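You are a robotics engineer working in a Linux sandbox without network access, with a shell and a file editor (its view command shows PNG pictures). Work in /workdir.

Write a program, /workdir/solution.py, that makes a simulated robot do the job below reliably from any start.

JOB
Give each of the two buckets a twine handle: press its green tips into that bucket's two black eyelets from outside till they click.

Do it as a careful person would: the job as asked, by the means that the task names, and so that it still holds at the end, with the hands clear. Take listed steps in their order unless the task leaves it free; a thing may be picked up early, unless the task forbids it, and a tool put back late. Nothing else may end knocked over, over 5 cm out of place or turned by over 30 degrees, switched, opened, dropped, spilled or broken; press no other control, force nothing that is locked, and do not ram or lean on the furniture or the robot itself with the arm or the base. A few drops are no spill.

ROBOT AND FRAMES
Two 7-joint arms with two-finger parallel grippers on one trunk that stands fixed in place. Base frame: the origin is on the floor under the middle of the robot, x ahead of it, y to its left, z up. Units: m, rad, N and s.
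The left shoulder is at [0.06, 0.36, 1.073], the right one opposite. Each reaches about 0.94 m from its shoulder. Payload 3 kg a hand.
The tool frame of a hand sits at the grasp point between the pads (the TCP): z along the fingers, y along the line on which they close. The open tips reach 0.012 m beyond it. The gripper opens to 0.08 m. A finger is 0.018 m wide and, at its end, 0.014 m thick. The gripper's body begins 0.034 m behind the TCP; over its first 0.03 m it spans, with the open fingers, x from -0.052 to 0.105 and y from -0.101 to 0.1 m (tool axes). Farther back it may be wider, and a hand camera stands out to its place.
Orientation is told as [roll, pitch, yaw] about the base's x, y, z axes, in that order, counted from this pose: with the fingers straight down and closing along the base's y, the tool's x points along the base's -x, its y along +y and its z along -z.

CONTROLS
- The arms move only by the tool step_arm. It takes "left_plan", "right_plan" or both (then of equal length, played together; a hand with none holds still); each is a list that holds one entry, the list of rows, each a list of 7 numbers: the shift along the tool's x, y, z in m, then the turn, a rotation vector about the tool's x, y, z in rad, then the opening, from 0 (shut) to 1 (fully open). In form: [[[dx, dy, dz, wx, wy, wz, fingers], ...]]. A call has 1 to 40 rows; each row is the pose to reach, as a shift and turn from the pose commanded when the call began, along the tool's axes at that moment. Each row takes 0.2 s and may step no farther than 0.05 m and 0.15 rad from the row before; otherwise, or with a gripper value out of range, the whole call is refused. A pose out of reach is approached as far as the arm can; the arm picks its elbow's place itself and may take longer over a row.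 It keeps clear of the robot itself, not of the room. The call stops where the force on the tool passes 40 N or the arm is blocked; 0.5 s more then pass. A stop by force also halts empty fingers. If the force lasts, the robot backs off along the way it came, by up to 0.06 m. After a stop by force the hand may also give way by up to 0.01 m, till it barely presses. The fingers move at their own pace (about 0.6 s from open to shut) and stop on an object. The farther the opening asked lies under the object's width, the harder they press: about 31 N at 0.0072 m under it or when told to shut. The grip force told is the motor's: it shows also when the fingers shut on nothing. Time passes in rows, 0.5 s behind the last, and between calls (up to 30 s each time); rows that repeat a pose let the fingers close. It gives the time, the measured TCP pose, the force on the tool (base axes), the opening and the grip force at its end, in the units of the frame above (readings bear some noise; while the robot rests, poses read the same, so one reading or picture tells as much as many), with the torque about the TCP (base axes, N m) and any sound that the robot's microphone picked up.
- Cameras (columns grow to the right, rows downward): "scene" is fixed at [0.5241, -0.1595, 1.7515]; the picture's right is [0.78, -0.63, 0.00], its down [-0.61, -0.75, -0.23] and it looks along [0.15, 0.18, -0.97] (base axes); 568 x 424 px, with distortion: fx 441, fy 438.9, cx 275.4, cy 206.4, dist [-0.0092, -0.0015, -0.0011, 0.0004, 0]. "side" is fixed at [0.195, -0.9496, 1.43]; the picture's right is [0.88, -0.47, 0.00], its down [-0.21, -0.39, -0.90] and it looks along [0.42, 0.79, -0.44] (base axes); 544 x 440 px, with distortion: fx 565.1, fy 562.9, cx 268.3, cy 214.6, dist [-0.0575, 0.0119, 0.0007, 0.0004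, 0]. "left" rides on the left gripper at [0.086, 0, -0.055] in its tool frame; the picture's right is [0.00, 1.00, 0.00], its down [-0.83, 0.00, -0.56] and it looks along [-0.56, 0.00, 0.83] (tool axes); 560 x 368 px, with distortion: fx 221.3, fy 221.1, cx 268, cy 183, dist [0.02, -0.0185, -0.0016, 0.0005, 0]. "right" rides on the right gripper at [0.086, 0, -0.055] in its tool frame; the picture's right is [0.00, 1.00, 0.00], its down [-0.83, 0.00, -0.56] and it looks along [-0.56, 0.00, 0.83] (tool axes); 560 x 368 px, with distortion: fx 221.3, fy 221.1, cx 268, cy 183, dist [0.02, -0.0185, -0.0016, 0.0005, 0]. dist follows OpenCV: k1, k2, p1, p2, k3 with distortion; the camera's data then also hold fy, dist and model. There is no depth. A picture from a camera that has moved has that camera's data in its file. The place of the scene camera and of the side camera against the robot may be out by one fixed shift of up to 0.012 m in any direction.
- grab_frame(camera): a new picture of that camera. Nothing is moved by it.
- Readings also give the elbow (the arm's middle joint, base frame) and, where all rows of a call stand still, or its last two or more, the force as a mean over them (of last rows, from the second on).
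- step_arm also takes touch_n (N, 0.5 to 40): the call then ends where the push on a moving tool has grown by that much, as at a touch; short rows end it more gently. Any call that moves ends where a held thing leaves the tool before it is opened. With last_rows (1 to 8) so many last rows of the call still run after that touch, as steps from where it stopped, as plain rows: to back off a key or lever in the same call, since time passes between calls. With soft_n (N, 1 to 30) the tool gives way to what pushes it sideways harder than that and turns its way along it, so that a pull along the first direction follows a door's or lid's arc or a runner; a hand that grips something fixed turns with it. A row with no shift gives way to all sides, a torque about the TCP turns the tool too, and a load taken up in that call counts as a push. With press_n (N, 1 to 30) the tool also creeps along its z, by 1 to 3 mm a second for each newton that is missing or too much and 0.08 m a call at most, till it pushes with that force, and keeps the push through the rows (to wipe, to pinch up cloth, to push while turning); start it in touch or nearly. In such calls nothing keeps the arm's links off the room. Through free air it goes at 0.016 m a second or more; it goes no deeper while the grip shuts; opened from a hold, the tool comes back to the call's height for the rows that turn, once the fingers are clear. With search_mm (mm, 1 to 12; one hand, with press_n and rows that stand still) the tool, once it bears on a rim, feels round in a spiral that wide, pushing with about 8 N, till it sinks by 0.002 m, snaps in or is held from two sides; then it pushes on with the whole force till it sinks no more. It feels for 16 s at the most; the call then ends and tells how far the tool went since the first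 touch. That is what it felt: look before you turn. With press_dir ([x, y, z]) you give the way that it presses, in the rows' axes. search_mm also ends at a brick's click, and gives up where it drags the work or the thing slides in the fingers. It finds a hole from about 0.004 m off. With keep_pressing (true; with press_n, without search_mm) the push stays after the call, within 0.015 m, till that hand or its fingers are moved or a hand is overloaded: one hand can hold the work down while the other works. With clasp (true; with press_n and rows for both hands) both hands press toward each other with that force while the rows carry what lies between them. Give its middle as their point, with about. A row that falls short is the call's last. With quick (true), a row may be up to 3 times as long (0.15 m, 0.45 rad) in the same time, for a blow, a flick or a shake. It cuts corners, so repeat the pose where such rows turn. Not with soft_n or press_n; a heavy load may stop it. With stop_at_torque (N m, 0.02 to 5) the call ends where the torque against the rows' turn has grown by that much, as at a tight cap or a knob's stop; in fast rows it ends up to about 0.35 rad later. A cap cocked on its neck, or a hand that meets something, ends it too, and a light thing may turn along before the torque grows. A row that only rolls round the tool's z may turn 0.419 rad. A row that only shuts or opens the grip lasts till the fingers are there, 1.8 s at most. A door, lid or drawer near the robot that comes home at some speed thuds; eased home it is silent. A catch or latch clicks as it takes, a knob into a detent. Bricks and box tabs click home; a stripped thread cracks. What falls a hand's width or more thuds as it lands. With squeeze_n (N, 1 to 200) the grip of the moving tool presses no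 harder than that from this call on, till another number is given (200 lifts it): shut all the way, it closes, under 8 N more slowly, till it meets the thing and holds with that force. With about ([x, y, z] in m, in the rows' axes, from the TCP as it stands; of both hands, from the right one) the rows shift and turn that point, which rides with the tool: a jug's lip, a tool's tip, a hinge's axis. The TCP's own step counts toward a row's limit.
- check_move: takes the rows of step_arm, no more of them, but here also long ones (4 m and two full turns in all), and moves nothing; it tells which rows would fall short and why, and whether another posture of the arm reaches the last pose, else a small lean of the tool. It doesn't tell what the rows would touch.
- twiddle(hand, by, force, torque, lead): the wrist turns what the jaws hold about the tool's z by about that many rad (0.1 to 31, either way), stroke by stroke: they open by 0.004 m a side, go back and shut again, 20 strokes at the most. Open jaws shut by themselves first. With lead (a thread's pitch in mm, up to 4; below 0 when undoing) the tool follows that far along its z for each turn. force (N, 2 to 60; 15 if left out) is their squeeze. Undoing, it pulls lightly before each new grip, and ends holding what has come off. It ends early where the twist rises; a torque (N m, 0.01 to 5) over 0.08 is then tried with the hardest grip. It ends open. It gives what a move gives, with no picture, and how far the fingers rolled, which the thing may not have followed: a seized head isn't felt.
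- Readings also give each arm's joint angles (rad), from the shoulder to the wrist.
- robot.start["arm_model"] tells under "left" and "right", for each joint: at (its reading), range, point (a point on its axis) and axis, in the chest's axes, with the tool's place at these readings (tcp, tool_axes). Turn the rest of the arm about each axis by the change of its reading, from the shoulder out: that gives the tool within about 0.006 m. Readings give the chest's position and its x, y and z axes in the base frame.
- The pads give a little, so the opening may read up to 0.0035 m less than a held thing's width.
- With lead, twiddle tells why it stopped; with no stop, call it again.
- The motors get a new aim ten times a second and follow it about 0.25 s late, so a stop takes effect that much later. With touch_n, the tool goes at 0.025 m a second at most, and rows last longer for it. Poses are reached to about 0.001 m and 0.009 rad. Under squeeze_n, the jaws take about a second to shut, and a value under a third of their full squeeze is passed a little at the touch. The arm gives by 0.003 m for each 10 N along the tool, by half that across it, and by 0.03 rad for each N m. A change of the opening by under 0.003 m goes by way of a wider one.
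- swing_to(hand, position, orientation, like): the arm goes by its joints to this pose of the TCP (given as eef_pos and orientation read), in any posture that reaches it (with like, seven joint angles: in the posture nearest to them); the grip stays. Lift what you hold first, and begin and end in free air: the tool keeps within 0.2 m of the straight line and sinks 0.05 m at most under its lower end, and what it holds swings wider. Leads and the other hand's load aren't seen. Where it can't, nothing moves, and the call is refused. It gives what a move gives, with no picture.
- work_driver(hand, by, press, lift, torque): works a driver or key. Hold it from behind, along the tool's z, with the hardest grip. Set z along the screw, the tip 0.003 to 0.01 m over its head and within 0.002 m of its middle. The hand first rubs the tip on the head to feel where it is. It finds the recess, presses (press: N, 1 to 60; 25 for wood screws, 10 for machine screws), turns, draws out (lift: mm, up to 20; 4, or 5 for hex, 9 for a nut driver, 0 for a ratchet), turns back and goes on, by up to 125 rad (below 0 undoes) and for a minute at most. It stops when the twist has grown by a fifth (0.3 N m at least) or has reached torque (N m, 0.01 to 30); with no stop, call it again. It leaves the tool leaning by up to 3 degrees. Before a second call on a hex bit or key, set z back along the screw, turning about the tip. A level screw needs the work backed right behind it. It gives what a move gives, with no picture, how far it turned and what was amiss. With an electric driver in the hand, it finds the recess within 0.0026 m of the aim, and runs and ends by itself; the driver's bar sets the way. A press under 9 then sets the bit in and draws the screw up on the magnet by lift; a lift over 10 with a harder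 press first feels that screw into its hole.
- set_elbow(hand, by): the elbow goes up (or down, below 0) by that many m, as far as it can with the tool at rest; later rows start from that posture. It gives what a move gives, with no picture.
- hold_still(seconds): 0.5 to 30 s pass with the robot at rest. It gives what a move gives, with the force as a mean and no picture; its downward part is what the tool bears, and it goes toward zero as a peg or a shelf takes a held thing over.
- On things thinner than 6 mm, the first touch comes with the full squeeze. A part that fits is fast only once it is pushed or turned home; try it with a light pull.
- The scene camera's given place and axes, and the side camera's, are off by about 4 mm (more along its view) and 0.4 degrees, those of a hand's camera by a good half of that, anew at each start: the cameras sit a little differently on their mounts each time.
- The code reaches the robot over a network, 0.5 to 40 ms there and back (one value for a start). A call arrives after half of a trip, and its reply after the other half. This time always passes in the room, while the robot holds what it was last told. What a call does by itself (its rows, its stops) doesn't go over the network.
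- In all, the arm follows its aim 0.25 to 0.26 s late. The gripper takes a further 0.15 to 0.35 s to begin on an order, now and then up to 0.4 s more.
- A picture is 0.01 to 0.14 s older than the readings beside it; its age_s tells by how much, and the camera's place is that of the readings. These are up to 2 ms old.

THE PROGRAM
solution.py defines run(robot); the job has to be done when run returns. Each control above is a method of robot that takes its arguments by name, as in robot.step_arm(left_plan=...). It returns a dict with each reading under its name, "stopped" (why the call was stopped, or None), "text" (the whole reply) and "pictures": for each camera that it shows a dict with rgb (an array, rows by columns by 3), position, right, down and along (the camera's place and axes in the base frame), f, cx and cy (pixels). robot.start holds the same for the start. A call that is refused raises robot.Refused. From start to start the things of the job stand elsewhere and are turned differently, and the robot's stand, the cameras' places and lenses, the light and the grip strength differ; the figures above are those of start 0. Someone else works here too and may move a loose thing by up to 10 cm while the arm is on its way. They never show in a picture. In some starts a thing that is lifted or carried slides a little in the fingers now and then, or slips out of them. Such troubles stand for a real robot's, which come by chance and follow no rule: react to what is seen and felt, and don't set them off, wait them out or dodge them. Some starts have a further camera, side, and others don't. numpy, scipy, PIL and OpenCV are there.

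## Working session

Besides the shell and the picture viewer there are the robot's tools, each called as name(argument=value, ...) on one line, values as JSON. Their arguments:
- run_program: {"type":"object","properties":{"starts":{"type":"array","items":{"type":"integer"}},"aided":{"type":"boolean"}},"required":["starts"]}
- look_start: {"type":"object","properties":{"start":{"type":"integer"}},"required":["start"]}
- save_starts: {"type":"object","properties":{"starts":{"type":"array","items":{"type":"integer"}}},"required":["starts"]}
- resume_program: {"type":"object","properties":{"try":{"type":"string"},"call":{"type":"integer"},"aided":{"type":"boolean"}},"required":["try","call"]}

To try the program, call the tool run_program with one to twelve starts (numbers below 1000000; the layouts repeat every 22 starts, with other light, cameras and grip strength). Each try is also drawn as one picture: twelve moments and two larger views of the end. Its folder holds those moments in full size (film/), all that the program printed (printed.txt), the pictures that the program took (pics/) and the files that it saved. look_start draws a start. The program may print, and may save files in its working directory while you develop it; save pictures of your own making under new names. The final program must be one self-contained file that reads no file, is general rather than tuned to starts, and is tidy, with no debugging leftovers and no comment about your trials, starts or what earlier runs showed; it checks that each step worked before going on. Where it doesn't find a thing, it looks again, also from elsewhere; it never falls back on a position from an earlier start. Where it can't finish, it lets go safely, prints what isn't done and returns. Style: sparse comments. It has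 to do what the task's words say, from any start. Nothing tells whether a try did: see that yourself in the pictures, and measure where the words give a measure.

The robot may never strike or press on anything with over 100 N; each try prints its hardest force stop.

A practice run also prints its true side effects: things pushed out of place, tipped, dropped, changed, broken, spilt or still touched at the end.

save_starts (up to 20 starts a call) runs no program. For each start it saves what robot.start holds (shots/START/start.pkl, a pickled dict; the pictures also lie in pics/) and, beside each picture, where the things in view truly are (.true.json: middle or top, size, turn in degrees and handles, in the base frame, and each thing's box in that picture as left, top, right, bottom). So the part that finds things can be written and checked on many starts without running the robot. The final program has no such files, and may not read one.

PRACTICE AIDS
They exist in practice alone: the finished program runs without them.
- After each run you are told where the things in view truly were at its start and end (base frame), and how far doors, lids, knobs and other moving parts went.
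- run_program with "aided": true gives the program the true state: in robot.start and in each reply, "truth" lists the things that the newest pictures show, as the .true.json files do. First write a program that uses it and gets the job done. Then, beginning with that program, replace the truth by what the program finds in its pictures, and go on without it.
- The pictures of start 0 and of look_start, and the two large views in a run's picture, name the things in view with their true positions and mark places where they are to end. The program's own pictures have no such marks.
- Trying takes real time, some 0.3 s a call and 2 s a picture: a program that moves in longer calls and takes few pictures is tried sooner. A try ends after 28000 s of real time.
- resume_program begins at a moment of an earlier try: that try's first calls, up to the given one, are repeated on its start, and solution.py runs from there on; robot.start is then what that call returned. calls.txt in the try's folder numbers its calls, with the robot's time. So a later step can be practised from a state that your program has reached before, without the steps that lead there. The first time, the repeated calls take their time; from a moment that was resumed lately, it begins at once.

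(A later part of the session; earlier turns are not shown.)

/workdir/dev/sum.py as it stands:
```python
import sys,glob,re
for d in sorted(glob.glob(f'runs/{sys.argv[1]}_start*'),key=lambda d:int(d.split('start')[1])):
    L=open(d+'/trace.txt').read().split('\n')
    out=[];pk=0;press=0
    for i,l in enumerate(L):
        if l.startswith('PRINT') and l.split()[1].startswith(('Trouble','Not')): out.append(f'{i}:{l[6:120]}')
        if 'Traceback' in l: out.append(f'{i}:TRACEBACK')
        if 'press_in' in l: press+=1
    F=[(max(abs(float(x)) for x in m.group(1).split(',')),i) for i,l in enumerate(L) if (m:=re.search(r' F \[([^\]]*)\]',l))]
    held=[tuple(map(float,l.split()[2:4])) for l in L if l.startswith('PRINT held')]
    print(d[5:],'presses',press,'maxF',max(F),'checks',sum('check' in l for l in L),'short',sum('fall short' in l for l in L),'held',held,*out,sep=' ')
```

View /workdir/runs/012_start6/film.png

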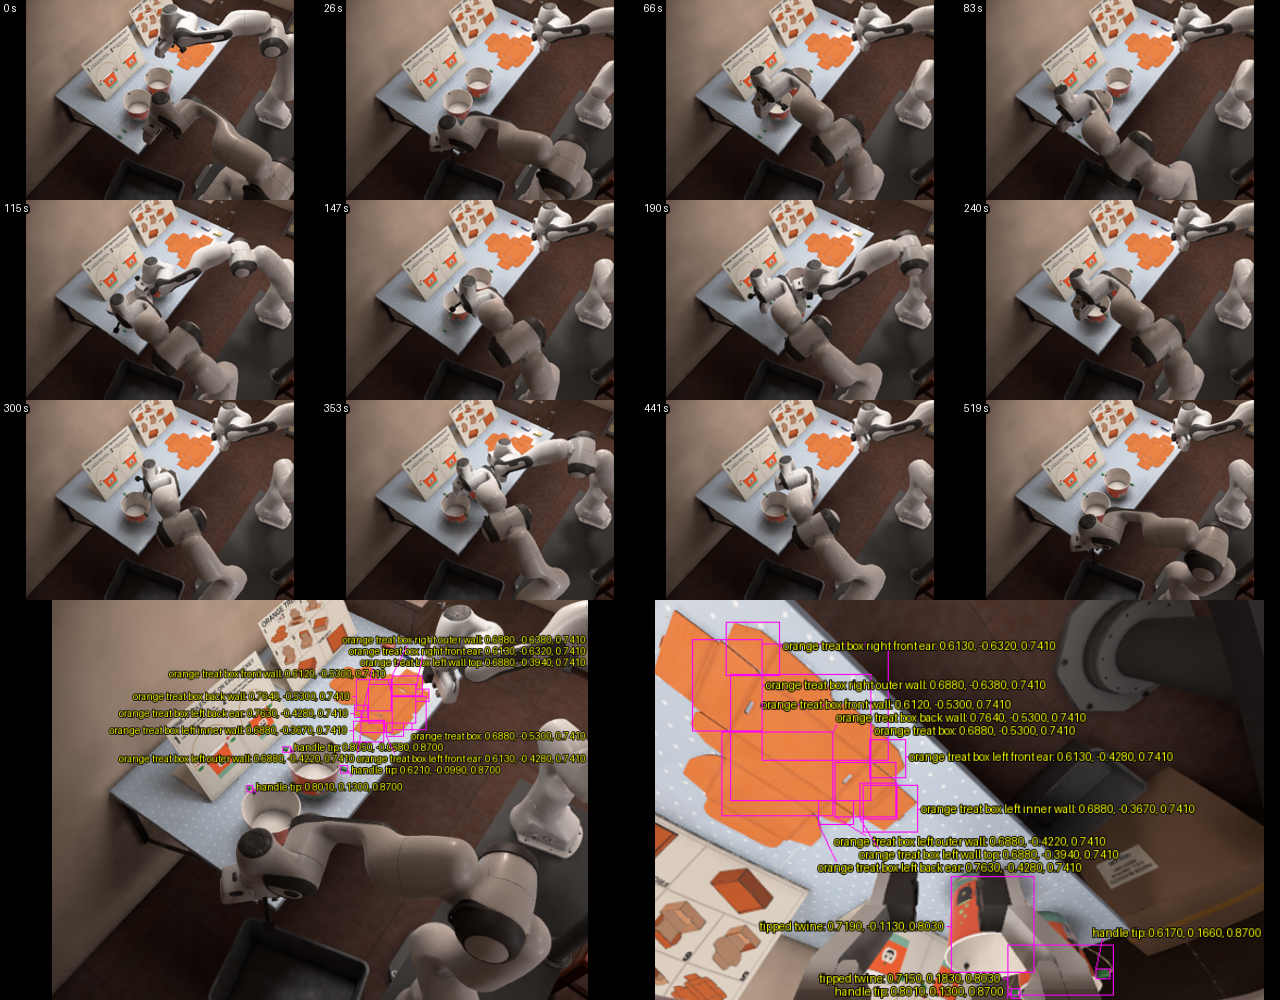

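run_program(starts=[8,9,10,11,12,13,14], aided=true)

```text
start 8: the program ran to its end; ended at 330 s after 149 calls; force stops 0; side effects: none; picture: runs/013_start8/film.png
truly, at the start (base frame, m): tipped twine middle [0.804, 0.297, 0.701]; handle tip middle [0.754, 0.224, 0.746], turned -106.0 degrees; handle tip middle [0.736, 0.269, 0.746], turned -37.0 degrees; tipped twine middle [0.83, -0.267, 0.742]; handle tip middle [0.716, -0.275, 0.746], turned 16.0 degrees; handle tip middle [0.729, -0.321, 0.746], turned 16.0 degrees; eyelet bucket middle [0.702, -0.136, 0.812], turned 151.0 degrees; eyelet bucket middle [0.71, 0.075, 0.812], turned 123.0 degrees; orange treat box left inner wall middle [0.688, -0.417, 0.741], turned to 0.0 degrees (shut 90.0, open 0.0); orange treat box left wall top middle [0.688, -0.444, 0.741], turned to -0.0 degrees (shut 90.0, open 0.0)
truly, at the end (base frame, m): tipped twine middle [0.804, 0.297, 0.701]; handle tip middle [0.754, 0.224, 0.746], turned -106.0 degrees; handle tip middle [0.736, 0.269, 0.746], turned -37.0 degrees; tipped twine middle [0.83, -0.267, 0.742]; handle tip middle [0.716, -0.275, 0.746], turned 16.0 degrees; handle tip middle [0.729, -0.321, 0.746], turned 16.0 degrees; eyelet bucket middle [0.702, -0.136, 0.812], turned 151.0 degrees; eyelet bucket middle [0.71, 0.075, 0.812], turned 123.0 degrees; orange treat box left inner wall middle [0.688, -0.417, 0.741], turned to 0.0 degrees (shut 90.0, open 0.0); orange treat box left wall top middle [0.688, -0.444, 0.741], turned to -0.0 degrees (shut 90.0, open 0.0); orange treat box left outer wall middle [0.688, -0.472, 0.741], turned to -0.0 degrees (shut 90.0, open 0.0); orange treat box left back ear middle [0.763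, -0.478, 0.741], turned to 0.0 degrees (shut 90.0, open 0.0); leaflet middle [1.101, 0.02, 0.873], turned -83.0 degrees; orange treat box left front ear middle [0.613, -0.478, 0.741], turned to -0.0 degrees (shut 90.0, open 0.0); orange treat box left lid wing middle [0.84, -0.491, 0.741], turned to 0.0 degrees (shut 90.0, open 0.0)
truly, parts that move: orange treat box left inner wall turns from 90 (shut) to 0 (open) degrees: 0 at the start, 0 to 0 on the way, 0 at the end; orange treat box left wall top turns from 90 (shut) to 0 (open) degrees: -0 at the start, -0 to -0 on the way, -0 at the end; orange treat box left front ear turns from 90 (shut) to 0 (open) degrees: -0 at the start, -0 to -0 on the way, -0 at the end; orange treat box left outer wall turns from 90 (shut) to 0 (open) degrees: -0 at the start, -0 to -0 on the way, -0 at the end; orange treat box left back ear turns from 90 (shut) to 0 (open) degrees: 0 at the start, 0 to 0 on the way, 0 at the end; orange treat box left lid wing turns from 90 (shut) to 0 (open) degrees: 0 at the start, 0 to 0 on the way, 0 at the end; orange treat box front wall turns from 90 (shut) to 0 (open) degrees: 0 at the start, 0 to 0 on the way, 0 at the end; orange treat box right front ear turns from 90 (shut) to 0 (open) degrees: -0 at the start, -0 to -0 on the way, -0 at the end
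Trouble: the two buckets and four tips were not all found.
Trouble: the two buckets and four tips were not all found.
Trouble: the two buckets and four tips were not all found.
Trouble: the two buckets and four tips were not all found.
Trouble: the two buckets and four tips were not all found.
Trouble: the two buckets and four tips were not all found.
Not done: the buckets and tips were not found, so no handle is fitted.

start 9: the program ran to its end; ended at 469 s after 272 calls; force stops 0; side effects: none; picture: runs/013_start9/film.png
truly, at the start (base frame, m): tipped twine middle [0.696, 0.143, 0.742]; handle tip middle [0.589, 0.089, 0.746], turned -21.0 degrees; handle tip middle [0.606, 0.133, 0.746], turned -21.0 degrees; tipped twine middle [0.753, -0.387, 0.742]; handle tip middle [0.645, -0.348, 0.746], turned -7.0 degrees; handle tip middle [0.639, -0.396, 0.746], turned -7.0 degrees; eyelet bucket middle [0.71, -0.185, 0.812], turned 147.0 degrees; eyelet bucket middle [0.758, 0.018, 0.812], turned 101.0 degrees; orange treat box left inner wall middle [0.688, -0.467, 0.741], turned to 0.0 degrees (shut 90.0, open 0.0); orange treat box left wall top middle [0.688, -0.494, 0.741], turned to -0.0 degrees (shut 90.0, open 0.0)
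truly, at the end (base frame, m): tipped twine middle [0.787, 0.069, 0.806]; handle tip middle [0.842, -0.011, 0.87], turned 97.0 degrees; handle tip middle [0.689, 0.095, 0.87], turned -102.0 degrees; tipped twine middle [0.716, -0.218, 0.804]; handle tip middle [0.619, -0.202, 0.87], turned 66.0 degrees; handle tip middle [0.802, -0.164, 0.87], turned -139.0 degrees; orange treat box left front ear middle [0.613, -0.528, 0.741], turned to -0.0 degrees (shut 90.0, open 0.0); orange treat box left inner wall middle [0.688, -0.467, 0.741], turned to 0.0 degrees (shut 90.0, open 0.0); orange treat box left wall top middle [0.688, -0.494, 0.741], turned to -0.0 degrees (shut 90.0, open 0.0); orange treat box left outer wall middle [0.688, -0.522, 0.741], turned to -0.0 degrees (shut 90.0, open 0.0); orange treat box front wall middle [0.612, -0.63, 0.741], turned to 0.0 degrees (shut 90.0, open 0.0); eyelet bucket middle [0.71, -0.183, 0.812], turned 147.0 degrees; orange treat box middle [0.688, -0.63, 0.741], turned -90.0 degrees; orange treat box left back ear middle [0.763, -0.528, 0.741], turned to 0.0 degrees (shut 90.0, open 0.0); orange treat box right front ear middle [0.613, -0.732, 0.741], turned to -0.0 degrees (shut 90.0, open 0.0); orange treat box back wall middle [0.764, -0.63, 0.741], turned to -0.0 degrees (shut 90.0, open 0.0)
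truly, parts that move: orange treat box left inner wall turns from 90 (shut) to 0 (open) degrees: 0 at the start, 0 to 0 on the way, 0 at the end; orange treat box left wall top turns from 90 (shut) to 0 (open) degrees: -0 at the start, -0 to -0 on the way, -0 at the end; orange treat box left front ear turns from 90 (shut) to 0 (open) degrees: -0 at the start, -0 to -0 on the way, -0 at the end; orange treat box left outer wall turns from 90 (shut) to 0 (open) degrees: -0 at the start, -0 to -0 on the way, -0 at the end; orange treat box left back ear turns from 90 (shut) to 0 (open) degrees: 0 at the start, 0 to 0 on the way, 0 at the end; orange treat box left lid wing turns from 90 (shut) to 0 (open) degrees: 0 at the start, 0 to 0 on the way, 0 at the end; orange treat box front wall turns from 90 (shut) to 0 (open) degrees: 0 at the start, 0 to 0 on the way, 0 at the end; orange treat box right front ear turns from 90 (shut) to 0 (open) degrees: -0 at the start, -0 to -0 on the way, -0 at the end

start 10: the program ran to its end; ended at 378 s after 229 calls; force stops 0; side effects: none; picture: runs/013_start10/film.png
truly, at the start (base frame, m): tipped twine middle [0.778, 0.154, 0.742]; handle tip middle [0.664, 0.162, 0.746], turned -16.0 degrees; handle tip middle [0.677, 0.208, 0.746], turned -16.0 degrees; tipped twine middle [0.838, -0.399, 0.742]; handle tip middle [0.737, -0.345, 0.746], turned -16.0 degrees; handle tip middle [0.724, -0.391, 0.746], turned -16.0 degrees; eyelet bucket middle [0.71, -0.185, 0.812], turned 147.0 degrees; eyelet bucket middle [0.71, 0.025, 0.812], turned 123.0 degrees; orange treat box left inner wall middle [0.688, -0.467, 0.741], turned to 0.0 degrees (shut 90.0, open 0.0); orange treat box left wall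 top middle [0.688, -0.494, 0.741], turned to -0.0 degrees (shut 90.0, open 0.0); orange treat box left front ear middle [0.613, -0.528, 0.741], turned to -0.0 degrees (shut 90.0, open 0.0); orange treat box left outer wall middle [0.688, -0.522, 0.741], turned to -0.0 degrees (shut 90.0, open 0.0); orange treat box left back ear middle [0.763, -0.528, 0.741], turned to 0.0 degrees (shut 90.0, open 0.0)
truly, at the end (base frame, m): tipped twine middle [0.72, 0.077, 0.806]; handle tip middle [0.799, 0.021, 0.87], turned -178.0 degrees; handle tip middle [0.618, 0.069, 0.87], turned 14.0 degrees; tipped twine middle [0.714, -0.22, 0.804]; handle tip middle [0.617, -0.204, 0.87], turned 18.0 degrees; handle tip middle [0.8, -0.164, 0.87], turned -146.0 degrees; orange treat box left front ear middle [0.613, -0.528, 0.741], turned to -0.0 degrees (shut 90.0, open 0.0); orange treat box left inner wall middle [0.688, -0.467, 0.741], turned to 0.0 degrees (shut 90.0, open 0.0); orange treat box left wall top middle [0.688, -0.494, 0.741], turned to -0.0 degrees (shut 90.0, open 0.0); orange treat box left outer wall middle [0.688, -0.522, 0.741], turned to -0.0 degrees (shut 90.0, open 0.0); orange treat box front wall middle [0.612, -0.63, 0.741], turned to 0.0 degrees (shut 90.0, open 0.0); eyelet bucket middle [0.709, -0.184, 0.812], turned 147.0 degrees; orange treat box middle [0.688, -0.63, 0.741], turned -90.0 degrees; orange treat box left back ear middle [0.763, -0.528, 0.741], turned to 0.0 degrees (shut 90.0, open 0.0); orange treat box right front ear middle [0.613, -0.732, 0.741], turned to -0.0 degrees (shut 90.0, open 0.0); orange treat box back wall middle [0.764, -0.63, 0.741], turned to -0.0 degrees (shut 90.0, open 0.0)
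truly, parts that move: orange treat box left inner wall turns from 90 (shut) to 0 (open) degrees: 0 at the start, 0 to 0 on the way, 0 at the end; orange treat box left wall top turns from 90 (shut) to 0 (open) degrees: -0 at the start, -0 to -0 on the way, -0 at the end; orange treat box left front ear turns from 90 (shut) to 0 (open) degrees: -0 at the start, -0 to -0 on the way, -0 at the end; orange treat box left outer wall turns from 90 (shut) to 0 (open) degrees: -0 at the start, -0 to -0 on the way, -0 at the end; orange treat box left back ear turns from 90 (shut) to 0 (open) degrees: 0 at the start, 0 to 0 on the way, 0 at the end; orange treat box left lid wing turns from 90 (shut) to 0 (open) degrees: 0 at the start, 0 to 0 on the way, 0 at the end; orange treat box front wall turns from 90 (shut) to 0 (open) degrees: 0 at the start, 0 to 0 on the way, 0 at the end; orange treat box back wall turns from 90 (shut) to 0 (open) degrees: -0 at the start, -0 to -0 on the way, -0 at the end

start 11: the program ran to its end; ended at 606 s after 316 calls; force stops 0; side effects: none; picture: runs/013_start11/film.png
truly, at the start (base frame, m): tipped twine middle [0.757, 0.22, 0.742]; handle tip middle [0.654, 0.17, 0.746], turned 13.0 degrees; handle tip middle [0.643, 0.217, 0.746], turned 13.0 degrees; tipped twine middle [0.688, -0.358, 0.742]; handle tip middle [0.576, -0.333, 0.746], turned 0.0 degrees; handle tip middle [0.576, -0.381, 0.746], turned 0.0 degrees; eyelet bucket middle [0.71, -0.185, 0.812], turned 147.0 degrees; eyelet bucket middle [0.729, 0.033, 0.812], turned 103.0 degrees
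truly, at the end (base frame, m): tipped twine middle [0.757, 0.22, 0.742]; handle tip middle [0.654, 0.17, 0.746], turned 13.0 degrees; handle tip middle [0.643, 0.217, 0.746], turned 13.0 degrees; tipped twine middle [0.704, -0.174, 0.805]; handle tip middle [0.617, -0.231, 0.87], turned -38.0 degrees; handle tip middle [0.801, -0.189, 0.87], turned -136.0 degrees; orange treat box left front ear middle [0.613, -0.528, 0.741], turned to -0.0 degrees (shut 90.0, open 0.0); orange treat box left inner wall middle [0.688, -0.467, 0.741], turned to 0.0 degrees (shut 90.0, open 0.0); orange treat box left wall top middle [0.688, -0.494, 0.741], turned to -0.0 degrees (shut 90.0, open 0.0); orange treat box left outer wall middle [0.688, -0.522, 0.741], turned to -0.0 degrees (shut 90.0, open 0.0); eyelet bucket middle [0.709, -0.21, 0.812], turned 148.0 degrees; orange treat box front wall middle [0.612, -0.63, 0.741], turned to 0.0 degrees (shut 90.0, open 0.0); orange treat box middle [0.688, -0.63, 0.741], turned -90.0 degrees; orange treat box left back ear middle [0.763, -0.528, 0.741], turned to 0.0 degrees (shut 90.0, open 0.0); orange treat box right front ear middle [0.613, -0.732, 0.741], turned to -0.0 degrees (shut 90.0, open 0.0); orange treat box back wall middle [0.764, -0.63, 0.741], turned to -0.0 degrees (shut 90.0, open 0.0)
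truly, parts that move: orange treat box left inner wall turns from 90 (shut) to 0 (open) degrees: 0 at the start, 0 to 0 on the way, 0 at the end; orange treat box left wall top turns from 90 (shut) to 0 (open) degrees: -0 at the start, -0 to -0 on the way, -0 at the end; orange treat box left front ear turns from 90 (shut) to 0 (open) degrees: -0 at the start, -0 to -0 on the way, -0 at the end; orange treat box left outer wall turns from 90 (shut) to 0 (open) degrees: -0 at the start, -0 to -0 on the way, -0 at the end; orange treat box left back ear turns from 90 (shut) to 0 (open) degrees: 0 at the start, 0 to 0 on the way, 0 at the end; orange treat box left lid wing turns from 90 (shut) to 0 (open) degrees: 0 at the start, 0 to 0 on the way, 0 at the end; orange treat box front wall turns from 90 (shut) to 0 (open) degrees: 0 at the start, 0 to 0 on the way, 0 at the end; orange treat box right front ear turns from 90 (shut) to 0 (open) degrees: -0 at the start, -0 to -0 on the way, -0 at the end
Trouble: the tip is not under the hand.
Trouble: the tip is not under the hand.
Trouble: the tip is not under the hand.
Trouble: the tip is not under the hand.
Trouble: the tip is not under the hand.
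Trouble: the tip is not under the hand.
Trouble: the tip is not under the hand.
Trouble: the tip is not under the hand.
Trouble: the tip is not under the hand.
Trouble: the tip is not under the hand.
Trouble: the tip is not under the hand.
Trouble: the tip is not under the hand.
Not done: 2 of the left bucket's eyelets got no tip.

start 12: the program ran to its end; ended at 387 s after 245 calls; force stops 0; side effects: none; picture: runs/013_start12/film.png
truly, at the start (base frame, m): tipped twine middle [0.769, 0.24, 0.742]; handle tip middle [0.658, 0.208, 0.746], turned 4.0 degrees; handle tip middle [0.655, 0.256, 0.746], turned 4.0 degrees; tipped twine middle [0.815, -0.255, 0.742]; handle tip middle [0.707, -0.294, 0.746], turned 32.0 degrees; handle tip middle [0.732, -0.335, 0.746], turned 32.0 degrees; eyelet bucket middle [0.702, -0.137, 0.812], turned 153.0 degrees; orange treat box left inner wall middle [0.688, -0.417, 0.741], turned to 0.0 degrees (shut 90.0, open 0.0); orange treat box left wall top middle [0.688, -0.444, 0.741], turned to -0.0 degrees (shut 90.0, open 0.0); orange treat box left front ear middle [0.613, -0.478, 0.741], turned to -0.0 degrees (shut 90.0, open 0.0); orange treat box left outer wall middle [0.688, -0.472, 0.741], turned to -0.0 degrees (shut 90.0, open 0.0); eyelet bucket middle [0.71, 0.075, 0.812], turned 123.0 degrees; orange treat box left back ear middle [0.763, -0.478, 0.741], turned to 0.0 degrees (shut 90.0, open 0.0)
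truly, at the end (base frame, m): tipped twine middle [0.715, 0.133, 0.804]; handle tip middle [0.8, 0.077, 0.87], turned 159.0 degrees; handle tip middle [0.617, 0.118, 0.87], turned -68.0 degrees; tipped twine middle [0.714, -0.169, 0.804]; handle tip middle [0.789, -0.106, 0.87], turned -134.0 degrees; handle tip middle [0.613, -0.169, 0.87], turned 57.0 degrees; orange treat box left front ear middle [0.613, -0.478, 0.741], turned to -0.0 degrees (shut 90.0, open 0.0); orange treat box left inner wall middle [0.688, -0.417, 0.741], turned to 0.0 degrees (shut 90.0, open 0.0); orange treat box left wall top middle [0.688, -0.444, 0.741], turned to -0.0 degrees (shut 90.0, open 0.0); orange treat box left outer wall middle [0.688, -0.472, 0.741], turned to -0.0 degrees (shut 90.0, open 0.0); orange treat box front wall middle [0.612, -0.58, 0.741], turned to 0.0 degrees (shut 90.0, open 0.0); orange treat box middle [0.688, -0.58, 0.741], turned -90.0 degrees; orange treat box left back ear middle [0.763, -0.478, 0.741], turned to 0.0 degrees (shut 90.0, open 0.0); orange treat box right front ear middle [0.613, -0.682, 0.741], turned to -0.0 degrees (shut 90.0, open 0.0); eyelet bucket middle [0.701, -0.138, 0.812], turned 155.0 degrees; orange treat box back wall middle [0.764, -0.58, 0.741], turned to -0.0 degrees (shut 90.0, open 0.0)
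truly, parts that move: orange treat box left inner wall turns from 90 (shut) to 0 (open) degrees: 0 at the start, 0 to 0 on the way, 0 at the end; orange treat box left wall top turns from 90 (shut) to 0 (open) degrees: -0 at the start, -0 to -0 on the way, -0 at the end; orange treat box left front ear turns from 90 (shut) to 0 (open) degrees: -0 at the start, -0 to -0 on the way, -0 at the end; orange treat box left outer wall turns from 90 (shut) to 0 (open) degrees: -0 at the start, -0 to -0 on the way, -0 at the end; orange treat box left back ear turns from 90 (shut) to 0 (open) degrees: 0 at the start, 0 to 0 on the way, 0 at the end; orange treat box left lid wing turns from 90 (shut) to 0 (open) degrees: 0 at the start, 0 to 0 on the way, 0 at the end; orange treat box front wall turns from 90 (shut) to 0 (open) degrees: 0 at the start, 0 to 0 on the way, 0 at the end; orange treat box right front ear turns from 90 (shut) to 0 (open) degrees: -0 at the start, -0 to -0 on the way, -0 at the end

start 13: the program ran to its end; ended at 607 s after 402 calls; force stops 0; side effects: none; picture: runs/013_start13/film.png
truly, at the start (base frame, m): tipped twine middle [0.724, 0.275, 0.742]; handle tip middle [0.61, 0.256, 0.746], turned -3.0 degrees; handle tip middle [0.613, 0.304, 0.746], turned -3.0 degrees; tipped twine middle [0.831, -0.205, 0.742]; handle tip middle [0.716, -0.214, 0.746], turned 17.0 degrees; handle tip middle [0.73, -0.26, 0.746], turned 17.0 degrees; eyelet bucket middle [0.724, -0.096, 0.812], turned 166.0 degrees; eyelet bucket middle [0.696, 0.125, 0.812], turned 122.0 degrees
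truly, at the end (base frame, m): tipped twine middle [0.724, 0.275, 0.742]; handle tip middle [0.61, 0.256, 0.746], turned -3.0 degrees; handle tip middle [0.613, 0.304, 0.746], turned -3.0 degrees; tipped twine middle [0.744, -0.165, 0.803]; handle tip middle [0.805, -0.085, 0.87], turned -63.0 degrees; handle tip middle [0.646, -0.182, 0.87], turned 105.0 degrees; orange treat box left front ear middle [0.613, -0.428, 0.741], turned to -0.0 degrees (shut 90.0, open 0.0); orange treat box front wall middle [0.612, -0.53, 0.741], turned to 0.0 degrees (shut 90.0, open 0.0); orange treat box left outer wall middle [0.688, -0.422, 0.741], turned to -0.0 degrees (shut 90.0, open 0.0); orange treat box left wall top middle [0.688, -0.394, 0.741], turned to -0.0 degrees (shut 90.0, open 0.0); orange treat box left inner wall middle [0.688, -0.367, 0.741], turned to 0.0 degrees (shut 90.0, open 0.0); orange treat box middle [0.688, -0.53, 0.741], turned -90.0 degrees; orange treat box right front ear middle [0.613, -0.632, 0.741], turned to -0.0 degrees (shut 90.0, open 0.0); orange treat box left back ear middle [0.763, -0.428, 0.741], turned to 0.0 degrees (shut 90.0, open 0.0); eyelet bucket middle [0.7, 0.157, 0.812], turned 125.0 degrees; orange treat box back wall middle [0.764, -0.53, 0.741], turned to -0.0 degrees (shut 90.0, open 0.0)
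truly, parts that move: orange treat box left inner wall turns from 90 (shut) to 0 (open) degrees: 0 at the start, 0 to 0 on the way, 0 at the end; orange treat box left wall top turns from 90 (shut) to 0 (open) degrees: -0 at the start, -0 to -0 on the way, -0 at the end; orange treat box left front ear turns from 90 (shut) to 0 (open) degrees: -0 at the start, -0 to -0 on the way, -0 at the end; orange treat box left outer wall turns from 90 (shut) to 0 (open) degrees: -0 at the start, -0 to -0 on the way, -0 at the end; orange treat box left back ear turns from 90 (shut) to 0 (open) degrees: 0 at the start, 0 to 0 on the way, 0 at the end; orange treat box left lid wing turns from 90 (shut) to 0 (open) degrees: 0 at the start, 0 to 0 on the way, 0 at the end; orange treat box front wall turns from 90 (shut) to 0 (open) degrees: 0 at the start, 0 to 0 on the way, 0 at the end; orange treat box right front ear turns from 90 (shut) to 0 (open) degrees: -0 at the start, -0 to -0 on the way, -0 at the end
 as far along as the tool got.
Trouble: the left hand stopped: stopped in row 1 (left hand): the force on the tool changed by as much as was asked; the commanded pose now lies on the row's line, as far along as the tool got.
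Trouble: the left hand stopped: stopped in row 1 (left hand): the force on the tool changed by as much as was asked; the commanded pose now lies on the row's line, as far along as the tool got.
Trouble: the right bucket is not where it was.
Trouble: the right bucket is not where it was.
Trouble: the right bucket is not where it was.
Trouble: the right bucket is not where it was.
Trouble: the right bucket is not where it was.
Trouble: the right bucket is not where it was.
Trouble: the left hand stopped: stopped in row 1 (left hand): the force on the tool changed by as much as was asked; the commanded pose now lies on the row's line, as far along as the tool got.
Trouble: the left hand stopped: stopped in row 1 (left hand): the force on the tool changed by as much as was asked; the commanded pose now lies on the row's line, as far along as the tool got.
Trouble: the left hand stopped: stopped in row 1 (left hand): the force on the tool changed by as much as was asked; the commanded pose now lies on the row's line, as far along as the tool got.
Trouble: the left hand stopped: stopped in row 1 (left hand): the force on the tool changed by as much as was asked; the commanded pose now lies on the row's line, as far along as the tool got.
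Trouble: the left hand stopped: stopped in row 1 (left hand): the force on the tool changed by as much as was asked; the commanded pose now lies on the row's line, as far along as the tool got.
Trouble: the left hand stopped: stopped in row 1 (left hand): the force on the tool changed by as much as was asked; the commanded pose now lies on the row's line, as far along as the tool got.
Trouble: the left hand stopped: stopped in row 1 (left hand): the force on the tool changed by as much as was asked; the commanded pose now lies on the row's line, as far along as the tool got.
Trouble: the left hand stopped: stopped in row 1 (left hand): the force on the tool changed by as much as was asked; the commanded pose now lies on the row's line, as far along as the tool got.
Trouble: the left hand stopped: stopped in row 1 (left hand): the force on the tool changed by as much as was asked; the commanded pose now lies on the row's line, as far along as the tool got.
Not done: 2 of the left bucket's eyelets got no tip.

start 14: the program ran to its end; ended at 516 s after 299 calls; force stops 0; side effects: none; picture: runs/013_start14/film.png
truly, at the start (base frame, m): tipped twine middle [0.778, 0.352, 0.742]; handle tip middle [0.67, 0.311, 0.746], turned 8.0 degrees; handle tip middle [0.663, 0.359, 0.746], turned 8.0 degrees; tipped twine middle [0.76, -0.169, 0.742]; handle tip middle [0.652, -0.207, 0.746], turned 31.0 degrees; handle tip middle [0.677, -0.248, 0.746], turned 32.0 degrees; eyelet bucket middle [0.71, -0.035, 0.812], turned 147.0 degrees; eyelet bucket middle [0.71, 0.175, 0.812], turned 123.0 degrees
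truly, at the end (base frame, m): tipped twine middle [0.715, 0.242, 0.804]; handle tip middle [0.618, 0.224, 0.87], turned -61.0 degrees; handle tip middle [0.801, 0.189, 0.87], turned 110.0 degrees; tipped twine middle [0.721, -0.067, 0.806]; handle tip middle [0.8, -0.013, 0.87], turned -156.0 degrees; handle tip middle [0.62, -0.058, 0.87], turned 85.0 degrees; orange treat box left front ear middle [0.613, -0.378, 0.741], turned to -0.0 degrees (shut 90.0, open 0.0); orange treat box front wall middle [0.612, -0.48, 0.741], turned to 0.0 degrees (shut 90.0, open 0.0); orange treat box left outer wall middle [0.688, -0.372, 0.741], turned to -0.0 degrees (shut 90.0, open 0.0); orange treat box middle [0.688, -0.48, 0.741], turned -90.0 degrees; orange treat box right front ear middle [0.613, -0.582, 0.741], turned to -0.0 degrees (shut 90.0, open 0.0); orange treat box left wall top middle [0.688, -0.344, 0.741], turned to -0.0 degrees (shut 90.0, open 0.0); orange treat box left inner wall middle [0.688, -0.317, 0.741], turned to 0.0 degrees (shut 90.0, open 0.0); eyelet bucket middle [0.709, 0.207, 0.812], turned 124.0 degrees; orange treat box right outer wall middle [0.688, -0.588, 0.741], turned to -0.0 degrees (shut 90.0, open 0.0); orange treat box left back ear middle [0.763, -0.378, 0.741], turned to 0.0 degrees (shut 90.0, open 0.0)
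truly, parts that move: orange treat box left inner wall turns from 90 (shut) to 0 (open) degrees: 0 at the start, 0 to 0 on the way, 0 at the end; orange treat box left wall top turns from 90 (shut) to 0 (open) degrees: -0 at the start, -0 to -0 on the way, -0 at the end; orange treat box left front ear turns from 90 (shut) to 0 (open) degrees: -0 at the start, -0 to -0 on the way, -0 at the end; orange treat box left outer wall turns from 90 (shut) to 0 (open) degrees: -0 at the start, -0 to -0 on the way, -0 at the end; orange treat box left back ear turns from 90 (shut) to 0 (open) degrees: 0 at the start, 0 to 0 on the way, 0 at the end; orange treat box left lid wing turns from 90 (shut) to 0 (open) degrees: 0 at the start, 0 to 0 on the way, 0 at the end; orange treat box front wall turns from 90 (shut) to 0 (open) degrees: 0 at the start, 0 to 0 on the way, 0 at the end; orange treat box right front ear turns from 90 (shut) to 0 (open) degrees: -0 at the start, -0 to -0 on the way, -0 at the end
Trouble: the tip can't be taken as it lies now.
```

```bash
cd /workdir; python3 dev/sum.py 013; grep -n "PLAN\|^> \|^>> make_stroke" runs/012_start6/trace.txt | cut -c1-220; cat dev/mont.py
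```

```text
013_start8 presses 0 maxF (2.0, 67) checks 0 short 0 held [] 25:Trouble: the two buckets and four tips were not all found. 53:Trouble: the two buckets and four tips were not all found. 81:Trouble: the two buckets and four tips were not all found. 109:Trouble: the two buckets and four tips were not all found. 137:Trouble: the two buckets and four tips were not all found. 165:Trouble: the two buckets and four tips were not all found. 167:Not done: the buckets and tips were not found, so no handle is fitted.
013_start9 presses 4 maxF (6.8, 175) checks 4 short 0 held [(-1.4, 8.0), (-0.6, 8.0), (-0.1, 8.0), (0.0, 8.0)]
013_start10 presses 4 maxF (7.1, 151) checks 4 short 0 held [(-0.9, 8.0), (-0.4, 8.0), (-0.1, 8.0), (-1.0, 8.0)]
013_start11 presses 2 maxF (6.1, 347) checks 2 short 0 held [(-0.8, 8.0), (0.5, 8.0)] 39:Trouble: the tip is not under the hand. 61:Trouble: the tip is not under the hand. 83:Trouble: the tip is not under the hand. 105:Trouble: the tip is not under the hand. 127:Trouble: the tip is not under the hand. 149:Trouble: the tip is not under the hand. 381:Trouble: the tip is not under the hand. 403:Trouble: the tip is not under the hand. 424:Trouble: the tip is not under the hand. 446:Trouble: the tip is not under the hand. 468:Trouble: the tip is not under the hand. 490:Trouble: the tip is not under the hand. 510:Not done: 2 of the left bucket's eyelets got no tip.
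013_start12 presses 4 maxF (5.5, 341) checks 5 short 1 held [(-0.6, 8.0), (-1.1, 7.9), (-1.3, 8.0), (-1.9, 7.9)]
013_start13 presses 2 maxF (6.2, 612) checks 2 short 0 held [(0.4, 8.0), (0.8, 10.7)] 23:Trouble: the left hand stopped: stopped in row 1 (left hand): the force on the tool changed by as much as was aske 46:Trouble: the left hand stopped: stopped in row 1 (left hand): the force on the tool changed by as much as was aske 69:Trouble: the left hand stopped: stopped in row 1 (left hand): the force on the tool changed by as much as was aske 92:Trouble: the left hand stopped: stopped in row 1 (left hand): the force on the tool changed by as much as was aske 115:Trouble: the left hand stopped: stopped in row 1 (left hand): the force on the tool changed by as much as was aske 138:Trouble: the left hand stopped: stopped in row 1 (left hand): the force on the tool changed by as much as was aske 175:Trouble: the left hand stopped: stopped in row 1 (left hand): the force on the tool changed by as much as was aske 200:Trouble: the left hand stopped: stopped in row 1 (left hand): the force on the tool changed by as much as was aske 225:Trouble: the left hand stopped: stopped in row 1 (left hand): the force on the tool changed by as much as was aske 250:Trouble: the left hand stopped: stopped in row 1 (left hand): the force on the tool changed by as much as was aske 275:Trouble: the left hand stopped: stopped in row 1 (left hand): the force on the tool changed by as much as was aske 300:Trouble: the left hand stopped: stopped in row 1 (left hand): the force on the tool changed by as much as was aske 311:Trouble: the right bucket is not where it was. 319:Trouble: the right bucket is not where it was. 327:Trouble: the right bucket is not where it was. 335:Trouble: the right bucket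 is not where it was. 343:Trouble: the right bucket is not where it was. 351:Trouble: the right bucket is not where it was. 370:Trouble: the left hand stopped: stopped in row 1 (left hand): the force on the tool changed by as much as was aske 390:Trouble: the left hand stopped: stopped in row 1 (left hand): the force on the tool changed by as much as was aske 410:Trouble: the left hand stopped: stopped in row 1 (left hand): the force on the tool changed by as much as was aske 433:Trouble: the left hand stopped: stopped in row 1 (left hand): the force on the tool changed by as much as was aske 453:Trouble: the left hand stopped: stopped in row 1 (left hand): the force on the tool changed by as much as was aske 473:Trouble: the left hand stopped: stopped in row 1 (left hand): the force on the tool changed by as much as was aske 510:Trouble: the left hand stopped: stopped in row 1 (left hand): the force on the tool changed by as much as was aske 535:Trouble: the left hand stopped: stopped in row 1 (left hand): the force on the tool changed by as much as was aske 641:Trouble: the left hand stopped: stopped in row 1 (left hand): the force on the tool changed by as much as was aske 742:Not done: 2 of the left bucket's eyelets got no tip.
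013_start14 presses 4 maxF (6.4, 422) checks 4 short 0 held [(-1.0, 8.0), (-2.0, 8.0), (-0.7, 8.0), (-0.6, 8.0)] 157:Trouble: the tip can't be taken as it lies now.
1:> first_look
27:> survey left
34:> fit_tip left
35:PLAN from [  0.708   0.126 -14.577] (np.float64(2.4), array([0.7  , 0.328, 0.746]), 1, ['left@-90/1->(0.708,0.126,-80)'], 'right@342/-1->(0.708,0.126,-80)')
66:>> make_stroke left
102:> survey left
109:> fit_tip left
110:PLAN from [  0.705   0.128 -78.484] (np.float64(4.7), array([0.701, 0.28 , 0.746]), 0, ['left@-120/1->(0.625,0.096,30)'], 'right@198/-1->(0.625,0.096,30)')
143:>> make_stroke left
179:> put_back left
196:> survey right
226:> fit_tip right
227:PLAN from [ 0.708 -0.083 11.   ] (np.float64(2.6), array([ 0.731, -0.268,  0.746]), 1, ['left@90/1->(0.692,-0.067,60)'], 'left@378/-1->(0.692,-0.067,60)')
260:>> make_stroke right
302:> survey right
332:> fit_tip right
333:PLAN from [ 0.692 -0.068 59.569] (np.float64(3.8), array([ 0.736, -0.221,  0.746]), 0, ['left@90/-1->(0.644,-0.068,-40)'], 'left@162/-1->(0.644,-0.068,-40)')
364:>> make_stroke right
404:> put_back right
import sys,pickle,cv2,numpy as np
def mont(ims,cols,fn):
    h=max(i.shape[0] for i in ims); w=max(i.shape[1] for i in ims)
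    ims=[cv2.copyMakeBorder(i,0,h-i.shape[0],0,w-i.shape[1],0) for i in ims]
    while len(ims)%cols: ims.append(ims[0]*0)
    cv2.imwrite(fn,np.vstack([np.hstack(ims[r:r+cols]) for r in range(0,len(ims),cols)]))
if __name__=='__main__':
    L=pickle.load(open(sys.argv[1]+'/log.pkl','rb'))
    ims=[]
    idx=eval(sys.argv[3]) if len(sys.argv)>3 else range(len(L))
    k=float(sys.argv[4]) if len(sys.argv)>4 else 1
    for i in idx:
        e=L[i]
        im=cv2.resize(e['pic']['rgb'][:,:,::-1],None,fx=k,fy=k,interpolation=cv2.INTER_CUBIC); cv2.putText(im,f"{i} {e.get('name') or ''}",(5,20),0,0.6,(0,255,255),2); ims.append(im)
    mont(ims,int(sys.argv[2]),'v/m.png')
```

```bash
cd /workdir; sed -n 1,26p runs/013_start8/trace.txt | cut -c1-150; sed -n 14,40p runs/013_start11/trace.txt | cut -c1-200; sed -n 15,24p runs/013_start13/trace.txt | cut -c1-200;  sed -n 303,312p runs/013_start13/trace.txt | cut -c1-200; sed -n 150,158p runs/013_start14/trace.txt | cut -c1-200; python3 dev/mont.py runs/013_start8 2 "[2,3,4,5]" 1
```

```text
> first_look
  [1] t1.9 right 4 rows [0.6305, -0.2517, 1.0206] [ 0 15  0] F [0.4, -0.7, 0.3] w 0.0799   
  [2] t3.8 left 7 rows [0.63, 0.1895, 1.0197] [ 0 15  0] F [-0.2, 0.1, 0.6] w 0.08   
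  [3] pic 0 left
  [4] pic 1 right
  [5] pic 2 left
  [6] pic 3 right
  [7] t6.8 right 9 rows [0.5008, -0.4175, 1.0306] [ 0  0 46] F [-1.1, 0.4, 0.2] w 0.0799   
  [8] t10.5 left 16 rows [0.7008, 0.2675, 1.022] [  0  15 -86] F [-0.8, -0.1, 0.8] w 0.08   
  [9] pic 4 left
  [10] t13.5 left 9 rows [0.4994, 0.4155, 1.0307] [  0   0 -45] F [0.0, -0.2, -0.4] w 0.08   
  [11] t15.7 right 8 rows [0.6967, -0.333, 1.0183] [ 0 15 86] F [-1.1, 0.2, 0.5] w 0.0799   
  [12] pic 5 right
  [13] t18.9 right 8 rows [0.4969, -0.4219, 1.0337] [ 0  0 45] F [0.1, -0.2, -0.4] w 0.0799   
  [14] t22.0 left 13 rows [0.5509, 0.0523, 1.0237] [ 0 15  0] F [-0.3, 0.4, 0.2] w 0.08   
  [15] pic 6 left
  [16] t26.2 left 13 rows [0.4985, 0.4187, 1.0291] [  0   0 -46] F [0.0, 0.1, 0.4] w 0.08   
  [17] t29.2 right 11 rows [0.5529, -0.1085, 1.0183] [ 0 15  0] F [-0.4, -0.2, 1.1] w 0.0799   
  [18] pic 7 right
  [19] t33.3 right 11 rows [0.5024, -0.4196, 1.0327] [ 0  0 46] F [0.0, -0.1, -0.1] w 0.0799   
  [20] t38.0 left 21 rows [0.7435, 0.0886, 1.0164] [   0   15 -160] F [-0.4, -0.3, 0.1] w 0.08   
  [21] pic 8 left
  [22] t44.2 left 21 rows [0.4981, 0.4192, 1.0311] [  0   0 -46] F [0.0, 1.0, -0.2] w 0.08   
  [23] t48.9 right 21 rows [0.7381, -0.1543, 1.0215] [  0  15 160] F [-0.2, -0.6, 0.0] w 0.0799   
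  [24] pic 9 right
PRINT Trouble: the two buckets and four tips were not all found.
PLAN from [  0.728   0.031 -32.812] (np.float64(1.7), array([0.645, 0.215, 0.746]), 1, ['right@-90/-1->(0.728,0.031,-70)'], 'right@342/-1->(0.728,0.031,-70)')
>> move_bucket left
  [9] t9.0 left 11 rows [0.5015, 0.4222, 1.0298] [  0   0 -46] F [-0.6, 0.2, -0.1] w 0.08   
>>> make_stroke left
>>>> grip_bucket left
  [10] t14.4 right 24 rows [0.678, -0.0582, 0.9498] [ -6  -2 136] F [-0.1, 0.4, 0.0] w 0.024   
  [11] t15.3 right 2 rows [0.6831, -0.0378, 0.9434] [ -7   0 147] F [-0.1, -0.3, -0.4] w 0.024   
  [12] pic 6 right
    obs B[  0.7282   0.0326 -33.3305]
  [13] t16.4 right 2 rows [0.6807, -0.0421, 0.9052] [ -7   0 147] F [0.0, 1.0, 0.8] w 0.024   
  [14] t18.2 right 2 rows [0.6841, -0.0374, 0.8713] [ -7   0 147] F [0.3, 0.2, 0.0] w 0.024 {'touch_n': 4}  
  [15] t19.0 right 1 rows [0.6837, -0.0355, 0.8715] [ -7   0 147] F [0.3, 0.2, 0.1] w 0.024   
  [16] t19.7 right 1 rows [0.6829, -0.0366, 0.8701] [ -7   0 147] F [0.8, -0.7, 0.1] w 0.024   
  [17] t20.6 right 1 rows [0.6829, -0.0367, 0.8701] [ -7   0 147] F [-0.2, -0.4, -0.1] w 0.0007   
  [18] t23.3 right 11 rows [0.6503, 0.0031, 0.8708] [ -7   0 110] F [0.9, -1.6, -0.4] w 0.0007   
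>>> let_go right
  [19] t24.4 right 1 rows [0.6503, 0.0031, 0.8708] [ -7   0 110] F [0.1, -1.2, -0.8] w 0.0244   
  [20] t25.7 right 4 rows [0.6501, 0.0007, 0.9421] [ -7   0 110] F [-0.3, -0.3, -0.8] w 0.0244   
>> take_tip left
  [21] t29.4 right 16 rows [0.5009, -0.4181, 1.028] [ 0  0 46] F [0.6, -1.2, 0.0] w 0.0244   
  [22] t34.2 left 21 rows [0.6491, 0.2165, 0.9442] [   0   -8 -165] F [-0.5, -0.6, 0.3] w 0.028   
  [23] pic 7 left
    obs B[  0.7278   0.0311 -70.2855] T(0.6566,0.1706,-165,e0.90) T(0.6453,0.2173,-166,e0.98)
  [24] t35.3 left 1 rows [0.6494, 0.2187, 0.9437] [   0   -8 -165] F [0.3, -0.1, 0.8] w 0.028   
  [25] t42.1 left 6 rows [0.6506, 0.2191, 0.7839] [   0   -8 -166] F [0.1, -0.1, -0.4] w 0.028 {'touch_n': 5}  
  [26] pic 8 left
PRINT Trouble: the tip is not under the hand.
>> move_bucket left
  [9] t9.4 right 9 rows [0.4975, -0.4181, 1.032] [ 0  0 46] F [-0.3, 0.3, 0.2] w 0.0802   
>>> make_stroke left
>>>> grip_bucket left
  [10] t11.5 left 7 rows [0.6736, 0.045, 0.9438] [  7   0 -15] F [-0.1, 0.0, -0.3] w 0.0239   
  [11] pic 6 left
    obs B[  0.7004   0.1365 -19.7194] B[ 0.7228 -0.0965 28.4593] T(0.6126,0.2617,177,e1.75)
  [12] t13.4 left 2 rows [0.6708, 0.0552, 0.9059] [  7   0 -19] F [0.4, 0.2, -0.4] w 0.0239   
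  [13] t14.6 left 2 rows [0.6718, 0.0557, 0.8977] [  7   0 -19] F [0.3, 0.0, 0.4] w 0.0239 {'touch_n': 4} stopped in row 1 (left hand): the force on the tool changed by as much as was asked; the comma
PRINT Trouble: the left hand stopped: stopped in row 1 (left hand): the force on the tool changed by as much as was asked; the commanded pose now lies on the row's line, as far along as the tool got.
> put_back right
>> move_bucket right
>>> make_stroke right
>>>> grip_bucket right
  [165] t244.9 left 2 rows [0.6861, -0.0333, 0.9435] [   7    0 -152] F [-1.0, 0.2, 0.5] w 0.0234   
  [166] t250.3 left 24 rows [0.6847, -0.035, 0.9438] [ -5  -5 -17] F [-0.3, -0.9, 1.7] w 0.0234   
  [167] t252.4 left 8 rows [0.6864, -0.0362, 0.9436] [-7  0 28] F [0.2, -0.5, -0.1] w 0.0234   
  [168] pic 51 left
    obs B[  0.7034   0.1601 -14.6545] T(0.6106,0.2623,177,e1.37) T(0.6129,0.3117,174,e1.25)
PRINT Trouble: the right bucket is not where it was.
  [104] t182.1 left 2 rows [0.641, 0.2016, 0.8723] [-7  0 61] F [-0.1, 0.1, 0.2] w 0.024 {'touch_n': 4}  
  [105] t183.2 left 1 rows [0.641, 0.2016, 0.8722] [-7  0 61] F [-0.3, -0.2, -0.6] w 0.0002   
  [106] t188.5 left 24 rows [0.7139, 0.2359, 0.8722] [ -7   0 -30] F [-1.0, 1.3, 4.0] w 0.0002   
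  [107] t191.0 left 10 rows [0.73, 0.1905, 0.8723] [ -7   0 -70] F [-0.2, 1.5, 4.9] w 0.0002   
>>> let_go left
  [108] t192.6 left 1 rows [0.7297, 0.1902, 0.8724] [ -7   0 -70] F [0.8, 0.4, 0.2] w 0.0241   
  [109] t193.7 left 3 rows [0.7293, 0.1902, 0.9416] [ -7   0 -70] F [-0.1, -0.3, -0.7] w 0.0241   
>> take_tip left
PRINT Trouble: the tip can't be taken as it lies now.
```

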